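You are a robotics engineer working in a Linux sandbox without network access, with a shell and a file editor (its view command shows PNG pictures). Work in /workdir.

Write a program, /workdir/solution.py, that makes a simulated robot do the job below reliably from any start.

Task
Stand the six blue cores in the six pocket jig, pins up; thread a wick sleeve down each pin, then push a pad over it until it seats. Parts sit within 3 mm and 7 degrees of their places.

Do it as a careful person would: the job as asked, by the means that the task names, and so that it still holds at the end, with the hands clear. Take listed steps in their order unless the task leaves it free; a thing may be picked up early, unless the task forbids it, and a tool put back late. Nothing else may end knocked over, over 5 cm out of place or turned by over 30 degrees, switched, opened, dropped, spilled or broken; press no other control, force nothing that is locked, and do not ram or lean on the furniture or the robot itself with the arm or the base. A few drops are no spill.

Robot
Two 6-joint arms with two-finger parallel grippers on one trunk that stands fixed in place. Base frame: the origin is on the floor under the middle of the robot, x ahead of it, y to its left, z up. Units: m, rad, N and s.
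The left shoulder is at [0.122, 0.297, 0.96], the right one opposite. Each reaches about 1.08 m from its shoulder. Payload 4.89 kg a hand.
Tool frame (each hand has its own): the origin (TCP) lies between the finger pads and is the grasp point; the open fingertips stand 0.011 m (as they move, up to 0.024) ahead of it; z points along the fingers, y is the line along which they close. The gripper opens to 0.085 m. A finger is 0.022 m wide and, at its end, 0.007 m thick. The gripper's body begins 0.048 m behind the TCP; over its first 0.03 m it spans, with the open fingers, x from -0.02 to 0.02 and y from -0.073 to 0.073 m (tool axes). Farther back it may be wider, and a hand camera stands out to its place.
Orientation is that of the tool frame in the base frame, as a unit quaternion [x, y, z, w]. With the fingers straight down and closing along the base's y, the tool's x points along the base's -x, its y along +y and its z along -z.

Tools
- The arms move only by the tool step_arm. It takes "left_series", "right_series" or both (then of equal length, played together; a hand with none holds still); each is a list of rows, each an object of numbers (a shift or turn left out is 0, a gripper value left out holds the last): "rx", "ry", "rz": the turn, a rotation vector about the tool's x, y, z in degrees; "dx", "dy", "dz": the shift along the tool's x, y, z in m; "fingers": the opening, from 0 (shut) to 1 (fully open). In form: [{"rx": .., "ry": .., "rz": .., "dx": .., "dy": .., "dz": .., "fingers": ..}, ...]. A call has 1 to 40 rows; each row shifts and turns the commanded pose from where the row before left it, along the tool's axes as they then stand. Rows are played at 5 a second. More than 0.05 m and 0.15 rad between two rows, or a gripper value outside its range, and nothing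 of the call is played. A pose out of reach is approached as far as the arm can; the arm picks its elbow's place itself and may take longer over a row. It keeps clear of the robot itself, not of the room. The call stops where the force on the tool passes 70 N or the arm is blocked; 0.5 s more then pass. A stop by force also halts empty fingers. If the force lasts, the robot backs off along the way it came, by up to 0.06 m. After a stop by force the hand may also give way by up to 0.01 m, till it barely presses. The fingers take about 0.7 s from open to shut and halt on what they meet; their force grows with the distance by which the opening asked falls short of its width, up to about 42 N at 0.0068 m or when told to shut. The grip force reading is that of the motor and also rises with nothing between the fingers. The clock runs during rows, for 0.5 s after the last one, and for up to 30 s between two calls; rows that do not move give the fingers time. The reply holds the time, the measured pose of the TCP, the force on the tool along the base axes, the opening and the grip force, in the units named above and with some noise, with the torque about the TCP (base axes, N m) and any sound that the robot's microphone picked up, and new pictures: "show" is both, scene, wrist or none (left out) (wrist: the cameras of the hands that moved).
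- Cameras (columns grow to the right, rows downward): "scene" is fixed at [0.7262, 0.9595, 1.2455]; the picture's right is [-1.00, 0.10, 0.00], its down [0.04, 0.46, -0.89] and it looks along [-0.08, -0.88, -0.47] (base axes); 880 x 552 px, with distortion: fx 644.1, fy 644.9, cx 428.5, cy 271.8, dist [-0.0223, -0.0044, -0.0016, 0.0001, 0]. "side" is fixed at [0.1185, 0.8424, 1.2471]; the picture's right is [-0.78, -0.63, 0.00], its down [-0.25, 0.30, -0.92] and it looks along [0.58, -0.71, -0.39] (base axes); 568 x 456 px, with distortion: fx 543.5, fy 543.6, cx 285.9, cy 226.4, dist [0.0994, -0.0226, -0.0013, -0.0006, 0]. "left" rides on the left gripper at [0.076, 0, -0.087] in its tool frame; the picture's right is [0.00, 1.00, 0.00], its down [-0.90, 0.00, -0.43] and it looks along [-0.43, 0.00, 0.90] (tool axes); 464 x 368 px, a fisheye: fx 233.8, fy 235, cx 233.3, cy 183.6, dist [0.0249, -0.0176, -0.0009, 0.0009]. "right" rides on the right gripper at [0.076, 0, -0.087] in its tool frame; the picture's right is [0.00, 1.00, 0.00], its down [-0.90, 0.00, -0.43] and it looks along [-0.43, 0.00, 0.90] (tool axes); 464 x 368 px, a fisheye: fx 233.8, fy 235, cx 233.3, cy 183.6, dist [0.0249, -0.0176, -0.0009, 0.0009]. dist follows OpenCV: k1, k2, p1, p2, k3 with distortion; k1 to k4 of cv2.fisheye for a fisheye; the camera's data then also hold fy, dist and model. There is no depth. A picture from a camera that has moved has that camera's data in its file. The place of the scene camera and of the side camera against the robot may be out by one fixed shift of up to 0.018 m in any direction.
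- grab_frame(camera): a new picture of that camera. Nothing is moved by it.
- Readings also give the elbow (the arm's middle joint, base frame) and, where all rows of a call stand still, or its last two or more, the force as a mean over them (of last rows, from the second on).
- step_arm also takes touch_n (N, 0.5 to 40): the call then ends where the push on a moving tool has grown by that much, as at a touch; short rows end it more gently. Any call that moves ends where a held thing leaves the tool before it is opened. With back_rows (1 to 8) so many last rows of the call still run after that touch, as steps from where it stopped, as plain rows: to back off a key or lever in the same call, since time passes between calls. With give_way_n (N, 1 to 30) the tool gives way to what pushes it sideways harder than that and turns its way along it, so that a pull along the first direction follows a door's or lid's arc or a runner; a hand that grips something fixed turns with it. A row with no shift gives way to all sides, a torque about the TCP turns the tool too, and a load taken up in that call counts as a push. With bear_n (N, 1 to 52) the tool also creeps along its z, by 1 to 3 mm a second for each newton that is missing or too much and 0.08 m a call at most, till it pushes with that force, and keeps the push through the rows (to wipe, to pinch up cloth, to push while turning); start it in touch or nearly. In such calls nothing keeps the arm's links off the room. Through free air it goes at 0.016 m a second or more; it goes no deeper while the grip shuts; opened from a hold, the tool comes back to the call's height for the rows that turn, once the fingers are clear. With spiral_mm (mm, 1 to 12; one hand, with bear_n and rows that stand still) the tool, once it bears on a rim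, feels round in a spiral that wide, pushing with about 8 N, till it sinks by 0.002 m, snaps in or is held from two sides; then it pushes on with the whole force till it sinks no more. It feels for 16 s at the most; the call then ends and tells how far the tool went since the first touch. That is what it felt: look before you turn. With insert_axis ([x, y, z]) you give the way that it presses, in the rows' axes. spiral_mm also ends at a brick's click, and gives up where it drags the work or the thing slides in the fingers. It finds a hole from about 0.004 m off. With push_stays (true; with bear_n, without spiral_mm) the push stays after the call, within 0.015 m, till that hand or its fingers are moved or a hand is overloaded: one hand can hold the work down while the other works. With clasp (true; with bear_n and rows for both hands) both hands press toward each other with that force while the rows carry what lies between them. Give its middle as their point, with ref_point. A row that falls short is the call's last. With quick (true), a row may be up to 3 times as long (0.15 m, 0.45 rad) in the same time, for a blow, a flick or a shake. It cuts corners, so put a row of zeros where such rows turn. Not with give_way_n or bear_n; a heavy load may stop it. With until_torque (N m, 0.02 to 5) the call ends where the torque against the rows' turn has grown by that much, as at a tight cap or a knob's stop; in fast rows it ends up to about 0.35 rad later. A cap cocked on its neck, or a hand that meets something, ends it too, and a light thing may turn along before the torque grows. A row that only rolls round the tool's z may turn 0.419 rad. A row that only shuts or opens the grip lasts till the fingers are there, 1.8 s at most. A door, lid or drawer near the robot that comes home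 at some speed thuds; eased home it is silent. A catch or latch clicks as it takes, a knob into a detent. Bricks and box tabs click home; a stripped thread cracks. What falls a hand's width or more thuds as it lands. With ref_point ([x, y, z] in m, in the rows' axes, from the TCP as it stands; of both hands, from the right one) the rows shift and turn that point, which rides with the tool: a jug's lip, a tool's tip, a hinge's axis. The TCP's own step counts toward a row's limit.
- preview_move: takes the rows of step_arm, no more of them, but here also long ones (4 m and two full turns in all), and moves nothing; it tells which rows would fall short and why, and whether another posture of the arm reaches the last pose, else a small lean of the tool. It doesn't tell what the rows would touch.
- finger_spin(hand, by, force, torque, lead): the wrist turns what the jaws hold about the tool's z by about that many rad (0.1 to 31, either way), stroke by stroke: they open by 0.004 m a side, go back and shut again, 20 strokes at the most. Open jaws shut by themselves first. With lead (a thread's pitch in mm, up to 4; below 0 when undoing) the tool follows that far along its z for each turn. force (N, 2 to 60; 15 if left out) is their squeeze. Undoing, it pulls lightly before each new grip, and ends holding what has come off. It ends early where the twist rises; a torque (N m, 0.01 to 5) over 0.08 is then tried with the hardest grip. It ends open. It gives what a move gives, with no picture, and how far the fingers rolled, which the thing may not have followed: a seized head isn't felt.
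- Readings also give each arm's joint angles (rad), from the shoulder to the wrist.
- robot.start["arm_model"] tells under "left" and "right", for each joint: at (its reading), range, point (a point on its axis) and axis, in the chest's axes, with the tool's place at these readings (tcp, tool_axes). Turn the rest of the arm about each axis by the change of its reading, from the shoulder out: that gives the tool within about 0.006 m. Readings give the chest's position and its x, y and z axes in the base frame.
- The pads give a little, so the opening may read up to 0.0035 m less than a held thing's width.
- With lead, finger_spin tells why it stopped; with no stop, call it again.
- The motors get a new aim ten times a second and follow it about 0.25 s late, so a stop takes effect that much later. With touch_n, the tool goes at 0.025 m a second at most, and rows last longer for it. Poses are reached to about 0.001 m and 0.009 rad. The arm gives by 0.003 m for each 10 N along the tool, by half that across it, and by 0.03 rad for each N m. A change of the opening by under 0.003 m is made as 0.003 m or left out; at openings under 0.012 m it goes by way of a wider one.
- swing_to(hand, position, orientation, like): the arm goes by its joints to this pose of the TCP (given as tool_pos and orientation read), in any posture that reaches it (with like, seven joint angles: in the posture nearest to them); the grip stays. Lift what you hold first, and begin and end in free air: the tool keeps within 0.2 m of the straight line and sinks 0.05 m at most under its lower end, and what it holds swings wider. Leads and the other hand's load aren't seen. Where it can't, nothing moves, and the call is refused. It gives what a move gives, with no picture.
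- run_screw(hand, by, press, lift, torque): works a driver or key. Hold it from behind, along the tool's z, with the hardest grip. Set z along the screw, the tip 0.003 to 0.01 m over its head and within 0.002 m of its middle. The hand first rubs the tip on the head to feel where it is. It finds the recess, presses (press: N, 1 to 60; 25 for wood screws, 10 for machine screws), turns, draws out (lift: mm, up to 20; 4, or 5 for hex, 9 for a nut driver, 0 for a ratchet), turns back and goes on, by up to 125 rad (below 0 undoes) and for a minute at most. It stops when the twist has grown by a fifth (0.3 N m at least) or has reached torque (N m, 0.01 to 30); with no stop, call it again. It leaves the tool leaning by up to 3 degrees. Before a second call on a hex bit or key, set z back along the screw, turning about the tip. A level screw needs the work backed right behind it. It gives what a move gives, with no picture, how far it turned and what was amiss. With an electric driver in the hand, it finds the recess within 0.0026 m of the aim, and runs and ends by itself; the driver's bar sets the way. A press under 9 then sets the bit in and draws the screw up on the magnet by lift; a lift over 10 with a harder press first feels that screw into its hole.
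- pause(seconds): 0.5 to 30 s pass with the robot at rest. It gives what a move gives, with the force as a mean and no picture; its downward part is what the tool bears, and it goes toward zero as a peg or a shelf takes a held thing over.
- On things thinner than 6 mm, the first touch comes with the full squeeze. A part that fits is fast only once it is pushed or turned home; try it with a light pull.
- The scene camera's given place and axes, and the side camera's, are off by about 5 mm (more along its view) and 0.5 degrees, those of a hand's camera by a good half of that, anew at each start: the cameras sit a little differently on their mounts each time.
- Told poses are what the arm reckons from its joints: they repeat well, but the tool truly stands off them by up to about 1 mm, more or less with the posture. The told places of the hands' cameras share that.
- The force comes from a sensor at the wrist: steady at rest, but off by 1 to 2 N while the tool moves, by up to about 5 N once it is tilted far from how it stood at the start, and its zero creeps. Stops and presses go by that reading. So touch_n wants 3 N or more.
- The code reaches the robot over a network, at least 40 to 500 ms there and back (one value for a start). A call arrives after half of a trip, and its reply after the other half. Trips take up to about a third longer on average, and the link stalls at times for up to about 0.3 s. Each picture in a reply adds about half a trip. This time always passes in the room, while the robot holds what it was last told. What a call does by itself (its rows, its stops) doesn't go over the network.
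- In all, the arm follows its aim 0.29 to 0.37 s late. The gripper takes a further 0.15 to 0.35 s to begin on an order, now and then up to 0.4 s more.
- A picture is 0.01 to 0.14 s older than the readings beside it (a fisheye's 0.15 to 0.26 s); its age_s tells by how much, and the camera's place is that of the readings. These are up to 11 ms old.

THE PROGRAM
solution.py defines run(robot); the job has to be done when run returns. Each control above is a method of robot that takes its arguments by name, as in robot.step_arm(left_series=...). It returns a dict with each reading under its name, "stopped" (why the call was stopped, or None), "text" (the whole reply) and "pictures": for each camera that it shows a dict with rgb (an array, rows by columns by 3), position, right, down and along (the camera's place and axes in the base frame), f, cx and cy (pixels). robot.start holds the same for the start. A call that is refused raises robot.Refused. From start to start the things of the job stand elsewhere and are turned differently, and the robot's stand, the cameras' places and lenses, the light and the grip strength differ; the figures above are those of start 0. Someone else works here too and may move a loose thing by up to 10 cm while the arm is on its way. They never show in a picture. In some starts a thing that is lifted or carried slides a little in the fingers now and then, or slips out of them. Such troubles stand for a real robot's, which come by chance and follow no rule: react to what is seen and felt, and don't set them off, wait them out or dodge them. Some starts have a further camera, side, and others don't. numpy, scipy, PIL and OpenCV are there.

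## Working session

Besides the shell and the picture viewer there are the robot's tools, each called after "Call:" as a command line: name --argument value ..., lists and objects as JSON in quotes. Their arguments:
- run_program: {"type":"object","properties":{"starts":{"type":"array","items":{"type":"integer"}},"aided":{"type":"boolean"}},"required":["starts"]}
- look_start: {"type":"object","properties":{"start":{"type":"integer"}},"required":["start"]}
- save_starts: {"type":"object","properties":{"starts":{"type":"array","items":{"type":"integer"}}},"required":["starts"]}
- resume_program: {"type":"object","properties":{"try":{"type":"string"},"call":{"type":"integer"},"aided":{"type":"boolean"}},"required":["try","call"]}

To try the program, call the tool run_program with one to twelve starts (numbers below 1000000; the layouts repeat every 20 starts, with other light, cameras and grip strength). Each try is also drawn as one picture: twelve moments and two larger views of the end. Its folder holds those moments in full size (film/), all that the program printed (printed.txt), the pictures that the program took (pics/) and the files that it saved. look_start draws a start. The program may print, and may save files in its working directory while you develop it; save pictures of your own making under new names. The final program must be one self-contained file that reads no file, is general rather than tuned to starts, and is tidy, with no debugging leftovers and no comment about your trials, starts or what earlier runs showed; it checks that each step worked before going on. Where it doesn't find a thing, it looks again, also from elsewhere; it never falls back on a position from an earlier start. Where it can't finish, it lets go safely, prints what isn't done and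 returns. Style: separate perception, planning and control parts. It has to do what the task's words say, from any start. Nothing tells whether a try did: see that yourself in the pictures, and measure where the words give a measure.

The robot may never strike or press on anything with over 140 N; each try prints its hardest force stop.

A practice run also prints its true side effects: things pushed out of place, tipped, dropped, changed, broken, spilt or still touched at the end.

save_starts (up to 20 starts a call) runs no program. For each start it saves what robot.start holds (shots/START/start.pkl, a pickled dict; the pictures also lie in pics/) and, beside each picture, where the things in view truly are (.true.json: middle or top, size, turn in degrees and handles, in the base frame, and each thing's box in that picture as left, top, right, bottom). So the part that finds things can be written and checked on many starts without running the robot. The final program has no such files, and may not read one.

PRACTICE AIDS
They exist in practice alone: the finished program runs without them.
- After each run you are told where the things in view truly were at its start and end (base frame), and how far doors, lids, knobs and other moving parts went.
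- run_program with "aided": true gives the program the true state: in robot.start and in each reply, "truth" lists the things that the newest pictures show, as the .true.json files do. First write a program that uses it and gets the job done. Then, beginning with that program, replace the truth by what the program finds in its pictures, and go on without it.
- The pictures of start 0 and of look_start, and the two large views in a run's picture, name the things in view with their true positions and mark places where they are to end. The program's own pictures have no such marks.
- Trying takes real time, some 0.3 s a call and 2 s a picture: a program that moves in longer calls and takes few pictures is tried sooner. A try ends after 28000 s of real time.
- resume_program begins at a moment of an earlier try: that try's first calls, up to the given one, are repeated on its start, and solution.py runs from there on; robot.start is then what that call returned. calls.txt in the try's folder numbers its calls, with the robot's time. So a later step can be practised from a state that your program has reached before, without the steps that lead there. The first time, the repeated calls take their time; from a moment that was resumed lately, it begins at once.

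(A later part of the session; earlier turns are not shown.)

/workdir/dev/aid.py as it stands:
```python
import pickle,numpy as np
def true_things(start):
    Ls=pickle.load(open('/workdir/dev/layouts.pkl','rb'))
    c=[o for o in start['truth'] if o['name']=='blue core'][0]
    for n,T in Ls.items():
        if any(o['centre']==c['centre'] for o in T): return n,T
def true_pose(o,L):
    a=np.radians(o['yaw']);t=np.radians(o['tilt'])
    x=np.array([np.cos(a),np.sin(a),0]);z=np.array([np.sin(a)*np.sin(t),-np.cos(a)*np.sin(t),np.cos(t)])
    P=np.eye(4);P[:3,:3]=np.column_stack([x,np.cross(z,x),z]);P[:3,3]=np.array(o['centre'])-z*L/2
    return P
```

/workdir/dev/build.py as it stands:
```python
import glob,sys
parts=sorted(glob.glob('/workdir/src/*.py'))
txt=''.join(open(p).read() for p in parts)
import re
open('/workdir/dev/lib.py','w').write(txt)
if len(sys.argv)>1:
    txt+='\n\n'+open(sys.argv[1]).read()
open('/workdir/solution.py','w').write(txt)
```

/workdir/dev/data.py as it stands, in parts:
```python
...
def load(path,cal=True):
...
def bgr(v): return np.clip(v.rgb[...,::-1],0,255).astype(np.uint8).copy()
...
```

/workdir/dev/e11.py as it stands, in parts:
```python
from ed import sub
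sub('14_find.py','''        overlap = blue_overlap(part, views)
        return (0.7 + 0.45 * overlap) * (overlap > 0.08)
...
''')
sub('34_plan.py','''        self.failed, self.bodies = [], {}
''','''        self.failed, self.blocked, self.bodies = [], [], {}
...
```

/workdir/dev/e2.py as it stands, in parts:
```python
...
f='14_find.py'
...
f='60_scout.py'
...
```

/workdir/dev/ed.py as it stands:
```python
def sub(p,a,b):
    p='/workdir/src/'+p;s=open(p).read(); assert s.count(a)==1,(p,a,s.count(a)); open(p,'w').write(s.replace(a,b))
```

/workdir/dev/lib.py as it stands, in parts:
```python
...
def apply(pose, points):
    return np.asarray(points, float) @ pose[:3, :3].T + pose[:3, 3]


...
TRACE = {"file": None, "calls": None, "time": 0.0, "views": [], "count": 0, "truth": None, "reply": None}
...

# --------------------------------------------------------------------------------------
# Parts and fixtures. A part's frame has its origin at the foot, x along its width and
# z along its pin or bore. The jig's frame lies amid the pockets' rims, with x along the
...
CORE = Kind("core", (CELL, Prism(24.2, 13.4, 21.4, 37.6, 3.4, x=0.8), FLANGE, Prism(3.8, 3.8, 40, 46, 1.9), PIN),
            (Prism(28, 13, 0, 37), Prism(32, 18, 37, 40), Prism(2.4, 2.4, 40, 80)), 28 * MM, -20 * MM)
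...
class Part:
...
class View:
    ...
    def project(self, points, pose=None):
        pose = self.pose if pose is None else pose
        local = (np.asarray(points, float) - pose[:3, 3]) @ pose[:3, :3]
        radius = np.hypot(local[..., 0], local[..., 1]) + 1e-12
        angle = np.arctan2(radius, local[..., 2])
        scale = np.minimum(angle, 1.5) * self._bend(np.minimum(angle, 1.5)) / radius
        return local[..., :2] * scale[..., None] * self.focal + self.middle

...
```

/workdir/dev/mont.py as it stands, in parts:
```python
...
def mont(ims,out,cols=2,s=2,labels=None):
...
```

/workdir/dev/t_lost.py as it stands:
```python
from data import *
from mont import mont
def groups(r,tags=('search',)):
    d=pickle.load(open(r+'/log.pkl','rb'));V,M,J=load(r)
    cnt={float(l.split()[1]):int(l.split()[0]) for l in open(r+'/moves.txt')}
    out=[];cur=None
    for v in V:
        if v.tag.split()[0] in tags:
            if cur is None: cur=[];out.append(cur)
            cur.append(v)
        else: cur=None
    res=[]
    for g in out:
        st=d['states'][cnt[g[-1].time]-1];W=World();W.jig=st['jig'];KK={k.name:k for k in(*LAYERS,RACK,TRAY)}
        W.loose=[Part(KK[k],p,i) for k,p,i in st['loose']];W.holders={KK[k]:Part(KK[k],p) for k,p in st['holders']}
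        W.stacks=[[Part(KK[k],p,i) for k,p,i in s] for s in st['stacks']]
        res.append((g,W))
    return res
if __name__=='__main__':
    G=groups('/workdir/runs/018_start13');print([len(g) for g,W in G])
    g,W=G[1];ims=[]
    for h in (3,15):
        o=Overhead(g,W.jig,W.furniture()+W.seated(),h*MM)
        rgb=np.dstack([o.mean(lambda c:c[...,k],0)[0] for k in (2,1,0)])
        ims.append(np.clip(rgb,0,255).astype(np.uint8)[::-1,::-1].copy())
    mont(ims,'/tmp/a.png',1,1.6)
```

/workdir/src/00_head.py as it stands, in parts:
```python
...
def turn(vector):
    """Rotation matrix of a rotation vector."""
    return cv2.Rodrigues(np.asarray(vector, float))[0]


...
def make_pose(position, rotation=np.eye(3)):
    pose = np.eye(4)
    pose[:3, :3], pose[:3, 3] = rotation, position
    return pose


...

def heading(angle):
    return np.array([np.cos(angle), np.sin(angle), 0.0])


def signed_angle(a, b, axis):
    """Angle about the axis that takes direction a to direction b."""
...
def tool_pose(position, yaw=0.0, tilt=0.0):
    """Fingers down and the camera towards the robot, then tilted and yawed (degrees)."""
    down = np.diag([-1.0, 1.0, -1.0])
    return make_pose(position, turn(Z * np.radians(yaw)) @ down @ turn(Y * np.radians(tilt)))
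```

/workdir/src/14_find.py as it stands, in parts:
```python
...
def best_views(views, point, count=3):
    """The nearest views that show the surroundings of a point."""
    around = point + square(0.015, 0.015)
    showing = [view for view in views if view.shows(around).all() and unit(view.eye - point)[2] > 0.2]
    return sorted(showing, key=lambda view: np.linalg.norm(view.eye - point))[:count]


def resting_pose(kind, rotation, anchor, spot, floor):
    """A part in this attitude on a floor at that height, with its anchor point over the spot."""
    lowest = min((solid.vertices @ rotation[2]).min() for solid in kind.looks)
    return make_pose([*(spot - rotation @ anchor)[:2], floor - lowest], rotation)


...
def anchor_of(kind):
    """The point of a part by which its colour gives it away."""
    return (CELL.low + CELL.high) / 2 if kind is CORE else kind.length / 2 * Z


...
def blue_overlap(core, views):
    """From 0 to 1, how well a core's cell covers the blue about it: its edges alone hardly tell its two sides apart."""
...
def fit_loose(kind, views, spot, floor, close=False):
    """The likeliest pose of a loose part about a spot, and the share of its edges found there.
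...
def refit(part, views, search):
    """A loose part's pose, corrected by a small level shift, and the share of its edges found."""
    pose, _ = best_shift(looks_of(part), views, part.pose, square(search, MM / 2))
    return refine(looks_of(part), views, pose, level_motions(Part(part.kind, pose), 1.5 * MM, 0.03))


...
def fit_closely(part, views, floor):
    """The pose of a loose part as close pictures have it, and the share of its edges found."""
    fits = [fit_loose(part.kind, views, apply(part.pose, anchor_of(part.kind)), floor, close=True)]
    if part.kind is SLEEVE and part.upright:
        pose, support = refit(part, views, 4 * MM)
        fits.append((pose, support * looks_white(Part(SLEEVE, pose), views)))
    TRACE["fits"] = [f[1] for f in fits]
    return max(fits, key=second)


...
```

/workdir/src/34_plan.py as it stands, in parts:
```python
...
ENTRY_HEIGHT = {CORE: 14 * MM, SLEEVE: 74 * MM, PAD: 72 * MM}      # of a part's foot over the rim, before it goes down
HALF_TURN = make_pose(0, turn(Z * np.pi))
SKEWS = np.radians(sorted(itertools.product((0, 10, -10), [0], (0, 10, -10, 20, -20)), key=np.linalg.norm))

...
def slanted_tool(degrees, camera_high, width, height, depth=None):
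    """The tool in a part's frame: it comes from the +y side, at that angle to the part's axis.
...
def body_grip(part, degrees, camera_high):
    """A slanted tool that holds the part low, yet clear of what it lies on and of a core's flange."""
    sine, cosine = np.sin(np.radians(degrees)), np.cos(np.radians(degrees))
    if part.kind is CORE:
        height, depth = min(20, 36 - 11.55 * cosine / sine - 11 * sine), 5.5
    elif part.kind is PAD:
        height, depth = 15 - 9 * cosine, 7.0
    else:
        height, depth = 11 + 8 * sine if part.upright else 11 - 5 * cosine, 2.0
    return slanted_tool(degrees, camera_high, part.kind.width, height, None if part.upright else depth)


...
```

```bash
cd /workdir/dev; cat > /tmp/e.py <<'E'
from ed import sub
sub('14_find.py','''    lowest = min((solid.vertices @ rotation[2]).min() for solid in kind.looks)
''','''    lowest = min(0, *((solid.vertices @ rotation[2]).min() for solid in kind.looks))
''')
sub('34_plan.py','''        height, depth = 15 - 9 * cosine, 7.0
    else:
        height, depth = 11 + 8 * sine if part.upright else 11 - 5 * cosine, 2.0
    return slanted_tool(degrees, camera_high, part.kind.width, height, None if part.upright else depth)
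''','''        height, depth = 15 - 9 * cosine, None if part.upright else 7.0
    else:
        height, depth = (11 + 8 * sine, None) if part.upright else (11 - 5 * cosine, 2.0)
    return slanted_tool(degrees, camera_high, part.kind.width, height, depth)
''')
s=open('aid.py').read()
s=s.replace("P[:3,3]=np.array(o['centre'])-z*L/2\n","P[:3,3]=np.array(o['centre'])-z*L/2\n    if o['name']=='blue core': P[:3,:2]*=-1\n")
open('aid.py','w').write(s)
E
PYTHONPATH=. python3 /tmp/e.py && python3 build.py exp_job.py
cat > t_up.py <<'E'
from t_lost import *
from aid import true_pose
ims=[]
for r in sum((sorted(glob.glob('/workdir/runs/'+p)) for p in sys.argv[1:]),[]):
    V,M,J=load(r);I=[v for v in V if v.tag=='inspect core' and v.truth]
    for i in range(0,len(I)-2,3):
        vs=I[i:i+3]
        for o in vs[0].truth:
            if o['name']=='blue core' and o['tilt']<5 and o['centre'][2]<0.803:
                P=true_pose(o,CORE.length);p=Part(CORE,P);near=best_views(vs,p.middle)
                if len(near)<3: continue
                floor=J['left'][2,3]-0.026
                Q,s=fit_loose(CORE,near,apply(P,anchor_of(CORE))+[0.001,-0.001,0],floor,True)
                P[2,3]=floor;out=[]
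                for T in(P,P@HALF_TURN):
                    R,t=refit(Part(CORE,T),near,0.003);out.append('%.2f %.2f %s'%(t,blue_overlap(Part(CORE,R),near),((R-P)[:2,3]*1000).round(1)))
                print(r[-3:],o['yaw'],'ok' if Q[:3,0]@P[:3,0]>0 else 'FLIP','%.2f'%s,((Q-P)[:3,3]*1000).round(1),' | '.join(out),flush=True)
                if len(ims)<18 and i%2==0:
                    for v in near:
                        c=v.project(p.middle).round().astype(int);im=np.pad(bgr(v),((80,80),(80,80),(0,0)));ims.append(im[c[1]+10:c[1]+150,c[0]+35:c[0]+125].copy())
mont(ims,'/tmp/a.png',9,1.6)
E
python3 t_up.py '022_*'
```

```text
300 -61.0 ok 0.43 [-0.1  0.   0. ] 0.39 0.60 [-0.1  0. ] | 0.40 0.49 [-0.1  0.1]
300 -60.0 ok 0.45 [-0.1 -0.8  0. ] 0.43 0.61 [-0.1 -0.8] | 0.44 0.50 [-0.1 -0.7]
300 -60.0 ok 0.40 [-0.1 -0.8  0. ] 0.40 0.61 [-0.1 -0.8] | 0.40 0.51 [ 0.  -0.8]
300 -60.0 ok 0.41 [-0.  -0.7  0. ] 0.39 0.62 [-0.  -0.7] | 0.40 0.52 [ 0.  -0.7]
300 -60.0 ok 0.44 [-0.  -0.9  0. ] 0.42 0.63 [-0.  -0.9] | 0.42 0.50 [-0.1 -0.9]
300 -61.0 ok 0.42 [-0.  -0.7  0. ] 0.40 0.63 [-0.1 -0.7] | 0.40 0.50 [-0.  -0.6]
300 -59.0 ok 0.45 [-0.1 -0.9  0. ] 0.43 0.63 [-0.1 -0.9] | 0.43 0.50 [-0.1 -0.9]
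300 -59.0 FLIP 0.39 [ 0.  -0.8  0. ] 0.36 0.60 [ 0.  -0.9] | 0.38 0.50 [ 0.  -0.8]
300 -59.0 FLIP 0.44 [-0.1 -0.9  0. ] 0.41 0.63 [-0.1 -1. ] | 0.42 0.53 [-0.1 -0.9]
300 -59.0 ok 0.41 [-0.1  0.1  0. ] 0.39 0.60 [-0.1  0.1] | 0.40 0.48 [-0.1  0. ]
300 -59.0 ok 0.42 [-0.2 -0.1  0. ] 0.41 0.59 [-0.1 -0.1] | 0.41 0.48 [-0.1 -0.1]
300 -119.0 ok 0.39 [-0.6 -0.7  0. ] 0.37 0.46 [-0.6 -0.7] | 0.37 0.33 [-0.4 -0.7]
300 -119.0 ok 0.41 [ 0.2 -1.   0. ] 0.40 0.50 [ 0.2 -1. ] | 0.39 0.35 [ 0.3 -0.9]
300 -30.0 FLIP 0.44 [-0.  -0.3  0. ] 0.40 0.68 [ 0.1 -0.3] | 0.42 0.53 [-0.  -0.3]
300 -33.0 FLIP 0.44 [ 0.3 -0.1  0. ] 0.41 0.64 [ 0.4 -0.2] | 0.43 0.53 [ 0.4 -0.1]
300 -33.0 ok 0.45 [ 0.4 -0.2  0. ] 0.42 0.69 [ 0.4 -0.3] | 0.42 0.53 [ 0.3 -0.1]
300 -33.0 ok 0.46 [ 0.3 -0.4  0. ] 0.43 0.67 [ 0.3 -0.4] | 0.44 0.53 [ 0.3 -0.4]
300 -120.0 ok 0.42 [-0.1 -0.9  0. ] 0.40 0.50 [-0.1 -0.9] | 0.40 0.38 [-0.  -0.9]
300 -120.0 ok 0.38 [-0.2 -0.9  0. ] 0.35 0.48 [-0.2 -0.9] | 0.36 0.35 [-0.1 -0.8]
306 -60.0 ok 0.46 [0.6 0.2 0. ] 0.44 0.67 [0.6 0.2] | 0.44 0.50 [0.5 0.3]
306 -60.0 ok 0.46 [0.5 1.1 0. ] 0.44 0.61 [0.5 1.1] | 0.43 0.38 [0.4 1.2]
306 -60.0 ok 0.46 [0.4 0.8 0. ] 0.44 0.65 [0.4 0.8] | 0.43 0.39 [0.4 0.8]
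306 -60.0 ok 0.46 [0.4 0.7 0. ] 0.45 0.62 [0.4 0.7] | 0.44 0.40 [0.3 0.8]
306 -60.0 ok 0.46 [0.6 0.8 0. ] 0.44 0.72 [0.6 0.8] | 0.44 0.48 [0.5 0.9]
306 -60.0 ok 0.46 [0.5 0.7 0. ] 0.44 0.70 [0.6 0.7] | 0.43 0.44 [0.5 0.8]
306 -90.0 ok 0.44 [0.7 0.7 0. ] 0.42 0.57 [0.7 0.7] | 0.42 0.39 [0.6 0.8]
306 -90.0 ok 0.42 [-0.1  1.1  0. ] 0.41 0.54 [-0.1  1.1] | 0.41 0.36 [-0.   1.2]
306 -90.0 ok 0.42 [0.1 1.  0. ] 0.41 0.53 [0.1 1. ] | 0.41 0.36 [0.1 1.1]
306 -90.0 ok 0.43 [-0.2  1.1  0. ] 0.41 0.50 [-0.3  1.1] | 0.39 0.33 [-0.2  1.1]
308 -60.0 ok 0.41 [ 0.5 -0.5  0. ] 0.39 0.71 [ 0.5 -0.5] | 0.39 0.47 [ 0.6 -0.6]
308 -90.0 FLIP 0.37 [ 0.4 -0.4  0. ] 0.38 0.59 [ 0.3 -0.4] | 0.37 0.38 [ 0.4 -0.4]
308 -60.0 ok 0.42 [-0.  -0.2  0. ] 0.39 0.69 [-0.  -0.2] | 0.38 0.47 [-0.3 -0. ]
308 -90.0 ok 0.39 [ 0.3 -0.6  0. ] 0.38 0.59 [ 0.3 -0.6] | 0.36 0.40 [ 0.4 -0.6]
308 -90.0 ok 0.39 [-0.4 -0.1  0. ] 0.38 0.58 [-0.4 -0.1] | 0.37 0.39 [-0.3 -0. ]
308 -90.0 ok 0.38 [-0.2  0.1  0. ] 0.37 0.56 [-0.2  0. ] | 0.36 0.36 [-0.2  0. ]
308 -90.0 ok 0.40 [-0.1 -0.3  0. ] 0.39 0.59 [-0.1 -0.3] | 0.38 0.43 [-0.1 -0.2]
312 -90.0 ok 0.41 [0.5 0.2 0. ] 0.39 0.55 [0.5 0.2] | 0.37 0.41 [0.6 0.2]
312 -60.0 ok 0.45 [-0.  -0.2  0. ] 0.43 0.72 [ 0.  -0.2] | 0.42 0.52 [-0.1 -0. ]
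312 -90.0 ok 0.42 [ 0.1 -0.1  0. ] 0.41 0.54 [ 0.1 -0.1] | 0.40 0.39 [ 0.1 -0.1]
312 -60.0 ok 0.42 [ 0.8 -0.5  0. ] 0.41 0.75 [ 0.8 -0.5] | 0.39 0.50 [ 0.6 -0.3]
312 -90.0 ok 0.41 [-0.1 -0.4  0. ] 0.40 0.55 [-0.1 -0.4] | 0.39 0.42 [-0.1 -0.4]
312 -60.0 ok 0.45 [ 0.1 -0.1  0. ] 0.43 0.70 [ 0.1 -0.1] | 0.41 0.50 [-0.   0.2]
312 -60.0 ok 0.41 [ 0.2 -0.1  0. ] 0.39 0.70 [ 0.2 -0.1] | 0.39 0.48 [0.  0.1]
312 -60.0 ok 0.43 [0.1 0.  0. ] 0.42 0.69 [0.1 0. ] | 0.42 0.48 [-0.   0.2]
312 -60.0 ok 0.44 [ 0.  -0.1  0. ] 0.42 0.70 [ 0.  -0.1] | 0.41 0.50 [-0.1  0. ]
312 120.0 ok 0.43 [0.4 0.5 0. ] 0.42 0.56 [0.4 0.5] | 0.41 0.39 [0.4 0.4]
312 120.0 ok 0.43 [ 0.5 -0.2  0. ] 0.41 0.58 [ 0.5 -0.2] | 0.41 0.40 [ 0.5 -0.3]
312 120.0 ok 0.45 [0.5 0.7 0. ] 0.44 0.58 [0.5 0.7] | 0.43 0.40 [0.5 0.6]
312 120.0 ok 0.44 [0. 0. 0.] 0.43 0.58 [0. 0.] | 0.43 0.41 [-0.  -0.1]
312 120.0 ok 0.44 [0.5 0.3 0. ] 0.41 0.59 [0.5 0.3] | 0.41 0.40 [0.5 0.1]
312 119.0 ok 0.44 [0.1 0.6 0. ] 0.42 0.60 [0.1 0.6] | 0.41 0.41 [0.1 0.5]
312 120.0 ok 0.44 [ 0.6 -0.3  0. ] 0.42 0.57 [ 0.6 -0.3] | 0.41 0.39 [ 0.7 -0.4]
312 119.0 ok 0.42 [0.2 0.3 0. ] 0.41 0.56 [0.3 0.2] | 0.40 0.38 [0.2 0.2]
```

View /tmp/a.png

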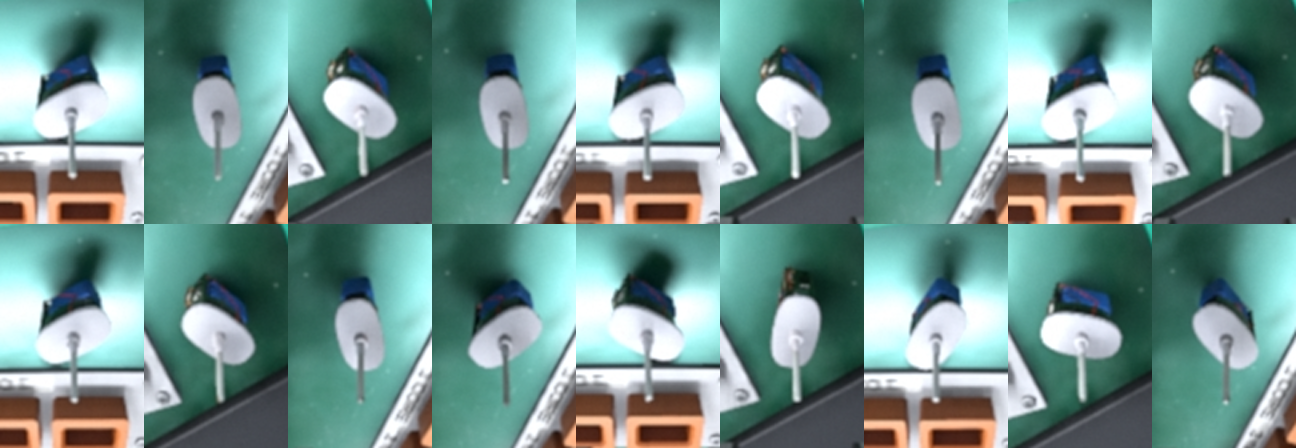

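```bash
cd /workdir/dev; cat > /tmp/e.py <<'E'
from ed import sub
sub('14_find.py','''    TRACE["fits"] = [f[1] for f in fits]
    return max(fits, key=second)
''','''    pose, support = max(fits, key=second)
    if part.kind is CORE:
        pose = max((pose, pose @ HALF_TURN), key=lambda side: blue_overlap(Part(CORE, side), views))
    return pose, support
''')
sub('34_plan.py','''HALF_TURN = make_pose(0, turn(Z * np.pi))
''','')
sub('00_head.py','''def heading(angle):
    return np.array([np.cos(angle), np.sin(angle), 0.0])


''','')
sub('00_head.py','''# --------------------------------------------------------------------------------------
# Parts and fixtures''' if False else '''    return make_pose(position, turn(Z * np.radians(yaw)) @ down @ turn(Y * np.radians(tilt)))
''','''    return make_pose(position, turn(Z * np.radians(yaw)) @ down @ turn(Y * np.radians(tilt)))


HALF_TURN = make_pose(0, turn(Z * np.pi))
''')
E
PYTHONPATH=. python3 /tmp/e.py && python3 build.py exp_job.py; cd ..; grep -v "stock\|spot\|racked\|holder" runs/022_start300/trace.txt | grep -B32 -A2 "did not go into" | cut -c1-170; echo; grep -v "stock\|spot\|racked\|holder" runs/022_start308/trace.txt | grep -B8 -A3 "not where it was" | cut -c1-170;  grep -v "stock\|spot\|racked\|holder" runs/022_start306/trace.txt | grep -B8 -A8 "hold of a pad" | cut -c1-170
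```

```text
1078.1 #282   insert [ 1.36 -0.88  0.3 ] [3.3, 0.8, -0.6] 27.6
1083.5 #285   seated core 3 0.48 [0.04 0.54 0.82] T:[-0.3  0.3 -0.4] yaw -90/-90 tilt 0/0
1094.4 #288   inspect core True 3 0.5 T:[0.2 0.8 0.3] yaw 110/-71 tilt 86/86 [0.5  0.5  3.03 0.42]
1094.4 #288 transfer core left None [306.73 116.28  13.08] tool z [-0.62 -0.22 -0.75] x [-0.71 -0.25  0.66] 28.0 35.0 [0. 0. 0.]
1102.1 #289   confirm 0.62 [-0.91 -0.56 -0.06] T:[1.2 1.1 0.4] yaw 110/-70 tilt 86/86
1106.2 #290   down [0.94 0.16 0.56]
1116.2 #293   held [ 0.45  0.43 -1.55  0.  ] [-0.95 -0.11 -0.46] 27.6 T:[0.9 0.1 0.3] yaw -30/150 tilt 0/0
1120.7 #294   laid 2.41
1139.5 #299   inspect core True 3 0.45 T:[-0.4 -0.1  2.8] yaw -30/150 tilt 0/0 [0.45 0.45 1.53 1.85]
1139.5 #299 transfer core left 4 [110.79  69.17  37.6 ] tool z [ 0.32  0.56 -0.77] x [-0.38 -0.66 -0.64] 28.0 38.0 [0. 0. 0.]
1148.9 #300   confirm 0.5 [0.36 0.9  2.38] T:[-0.7 -1.   0.4] yaw -30/150 tilt 0/0
1152.8 #301   down [-0.2  -0.68  0.41]
1160.4 #304   held [ 0.35  0.43 -2.7   0.  ] [-1.27 -0.37 -0.93] 28.1 T:[ 0.9  1.4 -0. ] yaw -95/90 tilt 6/0
1160.4 #304   jig 0.47 [0.09 0.59 0.14]
1163.2 #305   insert [ 1.31 -0.45  3.88] [3.3, 1.0, 5.7] 28.1
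1166.3 #306   held [ 0.37  0.37 -0.37  0.  ] [ 0.15 -0.19 -0.3 ] 28.1 T:[ 1.2  0.9 -0.2] yaw -94/90 tilt 7/1
1166.3 #306   jig 0.46 [-0.04  0.47  0.13]
1168.9 #307   insert [0.99 0.26 3.95] [3.3, 1.7, 6.4] 28.1
1172.0 #308   held [ 0.39  0.4  -0.06  0.  ] [ 0.28  0.11 -0.13] 28.1 T:[1.4 1.4 0.2] yaw -95/89 tilt 7/1
1172.0 #308   jig 0.46 [0.42 0.58 0.09]
1174.6 #309   insert [ 1.66 -0.15  3.97] [4.3, 0.7, 5.9] 28.1
1177.7 #310   held [ 0.36  0.37 -0.17  0.  ] [ 0.16  0.04 -0.18] 28.1 T:[ 1.9  1.1 -0.8] yaw -94/90 tilt 6/1
1177.7 #310   jig 0.45 [0.17 0.45 0.21]
1181.0 #311   insert [-0.53  0.28  3.98] [-1.2, 0.4, -0.9] 28.1
1184.1 #312   held [ 0.37  0.38 -0.1   0.  ] [ 0.17 -0.12 -0.17] 28.1 T:[1.3 1.3 0. ] yaw -94/90 tilt 6/1
1184.1 #312   jig 0.46 [0.12 0.45 0.22]
1186.9 #313   insert [ 0.44 -0.84  3.72] [0.8, -0.2, 6.8] 28.1
1190.0 #314   held [ 0.39  0.4  -0.12  0.  ] [ 0.11 -0.06 -0.11] 28.1 T:[ 1.5  1.5 -0.3] yaw -94/90 tilt 6/1
1190.0 #314   jig 0.45 [-0.03  0.49 -0.  ]
1192.6 #315   insert [0.53 0.53 3.95] [2.0, 2.7, 6.1] 28.1
1197.5 #316   held [0.42 0.43 0.1  0.  ] [ 0.2  -0.03  0.01] 28.1 T:[-0.1  1.6 -0.2] yaw -34/150 tilt 5/1
1201.4 #317   laid 1.47
1204.4 #319 SETBACK a core did not go into pocket 5
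1214.3 #322   inspect core True 3 0.46 T:[-0.7 -0.5  2.8] yaw -33/-34 tilt 0/0 [  0.46   0.46 179.67   2.86]
1214.3 #322 transfer core left 4 [109.19  69.84  37.6 ] tool z [-0.36 -0.53 -0.77] x [ 0.43  0.64 -0.64] 28.0 38.0 [0. 0. 0.]

443.2 #113 transfer core left 3 [149.47 109.23  37.6 ] tool z [-0.71  0.01 -0.71] x [-0.71  0.01  0.71] 28.0 38.0 [0. 0. 0.]
472.4 #114   confirm 0.61 [-2.12  0.15  0.31] T:[0.6 0.3 2.1] yaw -90/-91 tilt 0/0
476.4 #115   down [ 0.29 -0.03 -1.51]
489.7 #119   held [ 0.37  0.48 -1.75  0.  ] [-0.13 -0.07 -0.04] 27.5 T:[-0.5  0.2  1.8] yaw 91/90 tilt 0/0
489.7 #119   jig 0.55 [1.03 0.96 0.28]
492.4 #120   insert [ 0.68 -0.32  1.67] [-1.4, 0.3, 2.1] 27.5
502.8 #123   seated core 3 0.51 [ 0.21 -0.95  0.58] T:[-0.2  0.7 -0.5] yaw 91/-91 tilt 0/0
513.6 #126   inspect core True 3 0.14 T:[ 29.2 -29.6  -0. ] yaw 71/161 tilt 86/86 [0.14 0.14 3.28 0.29]
513.6 #126 SETBACK a core is not where it was seen
603.5 #141   inspect core True 3 0.47 T:[-0.5 -0.9 -0. ] yaw 71/-108 tilt 86/86 [ 0.47  0.47  1.27 -0.76]
603.5 #141 transfer core left None [299.72  32.11  13.08] tool z [-0.62  0.21 -0.75] x [ 0.72 -0.24 -0.66] 28.0 38.0 [0. 0. 0.]
615.4 #142   confirm 0.49 [0.25 1.73 0.48] T:[-0.5 -1.9 -0.5] yaw 71/-109 tilt 86/86
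1543.8 #450   yaw -0.53 T:[-0.9 -0.6 -0.4] yaw 90/89 tilt 0/0
1551.8 #453   press 1.29 [-0.5, 0.9, 3.3] 8.3
1553.0 #454 transfer pad right 2 [-426.79  119.69    8.73] tool z [ 0.71  0.05 -0.71] x [-0.71 -0.05 -0.71] 32.0 42.0 [0. 0. 0.]
1563.2 #456   confirm 0.56 [-0.05  0.12 -0.08] T:[ 0.6  0.5 -0.1] yaw 94/94 tilt 90/90
1567.3 #457   down [ 0.14 -0.24  0.86]
1571.0 #459   pad width 30.0 23.7
1573.7 #461   pad width 34.41 34.8
1576.4 #463   pad width 31.05 31.7
1580.2 #466 SETBACK the fingers did not get a good hold of a pad
1591.9 #469   inspect pad True 3 0.59 T:[ 1.1 -0.  -0.2] yaw 94/95 tilt 90/90 [ 0.59  0.59  0.74 -1.19]
1591.9 #469 transfer pad right 2 [-426.94  119.27    8.73] tool z [ 0.64  0.06 -0.77] x [-0.76 -0.07 -0.64] 32.0 42.0 [0. 0. 0.]
1598.8 #470   confirm 0.58 [-0.27 -0.24 -0.48] T:[1.4 0.2 0.3] yaw 94/95 tilt 90/90
1602.8 #471   down [-0.19 -0.06  0.01]
1604.4 #472   pad width 30.0 28.9
1606.9 #474   held [ 0.62  0.57 -2.28  0.  ] [-1.16  0.19 -0.72] 28.9 T:[ 0.7  0.2 -0. ] yaw 96/-85 tilt 90/90
1614.1 #475   held [0.47 0.48 0.19 0.  ] [0.01 0.09 0.06] 28.9 T:[ 0.8  0.4 -0.2] yaw -92/90 tilt 180/0
1614.1 #475   jig 0.5 [ 0.39  0.09 -0.48]
```

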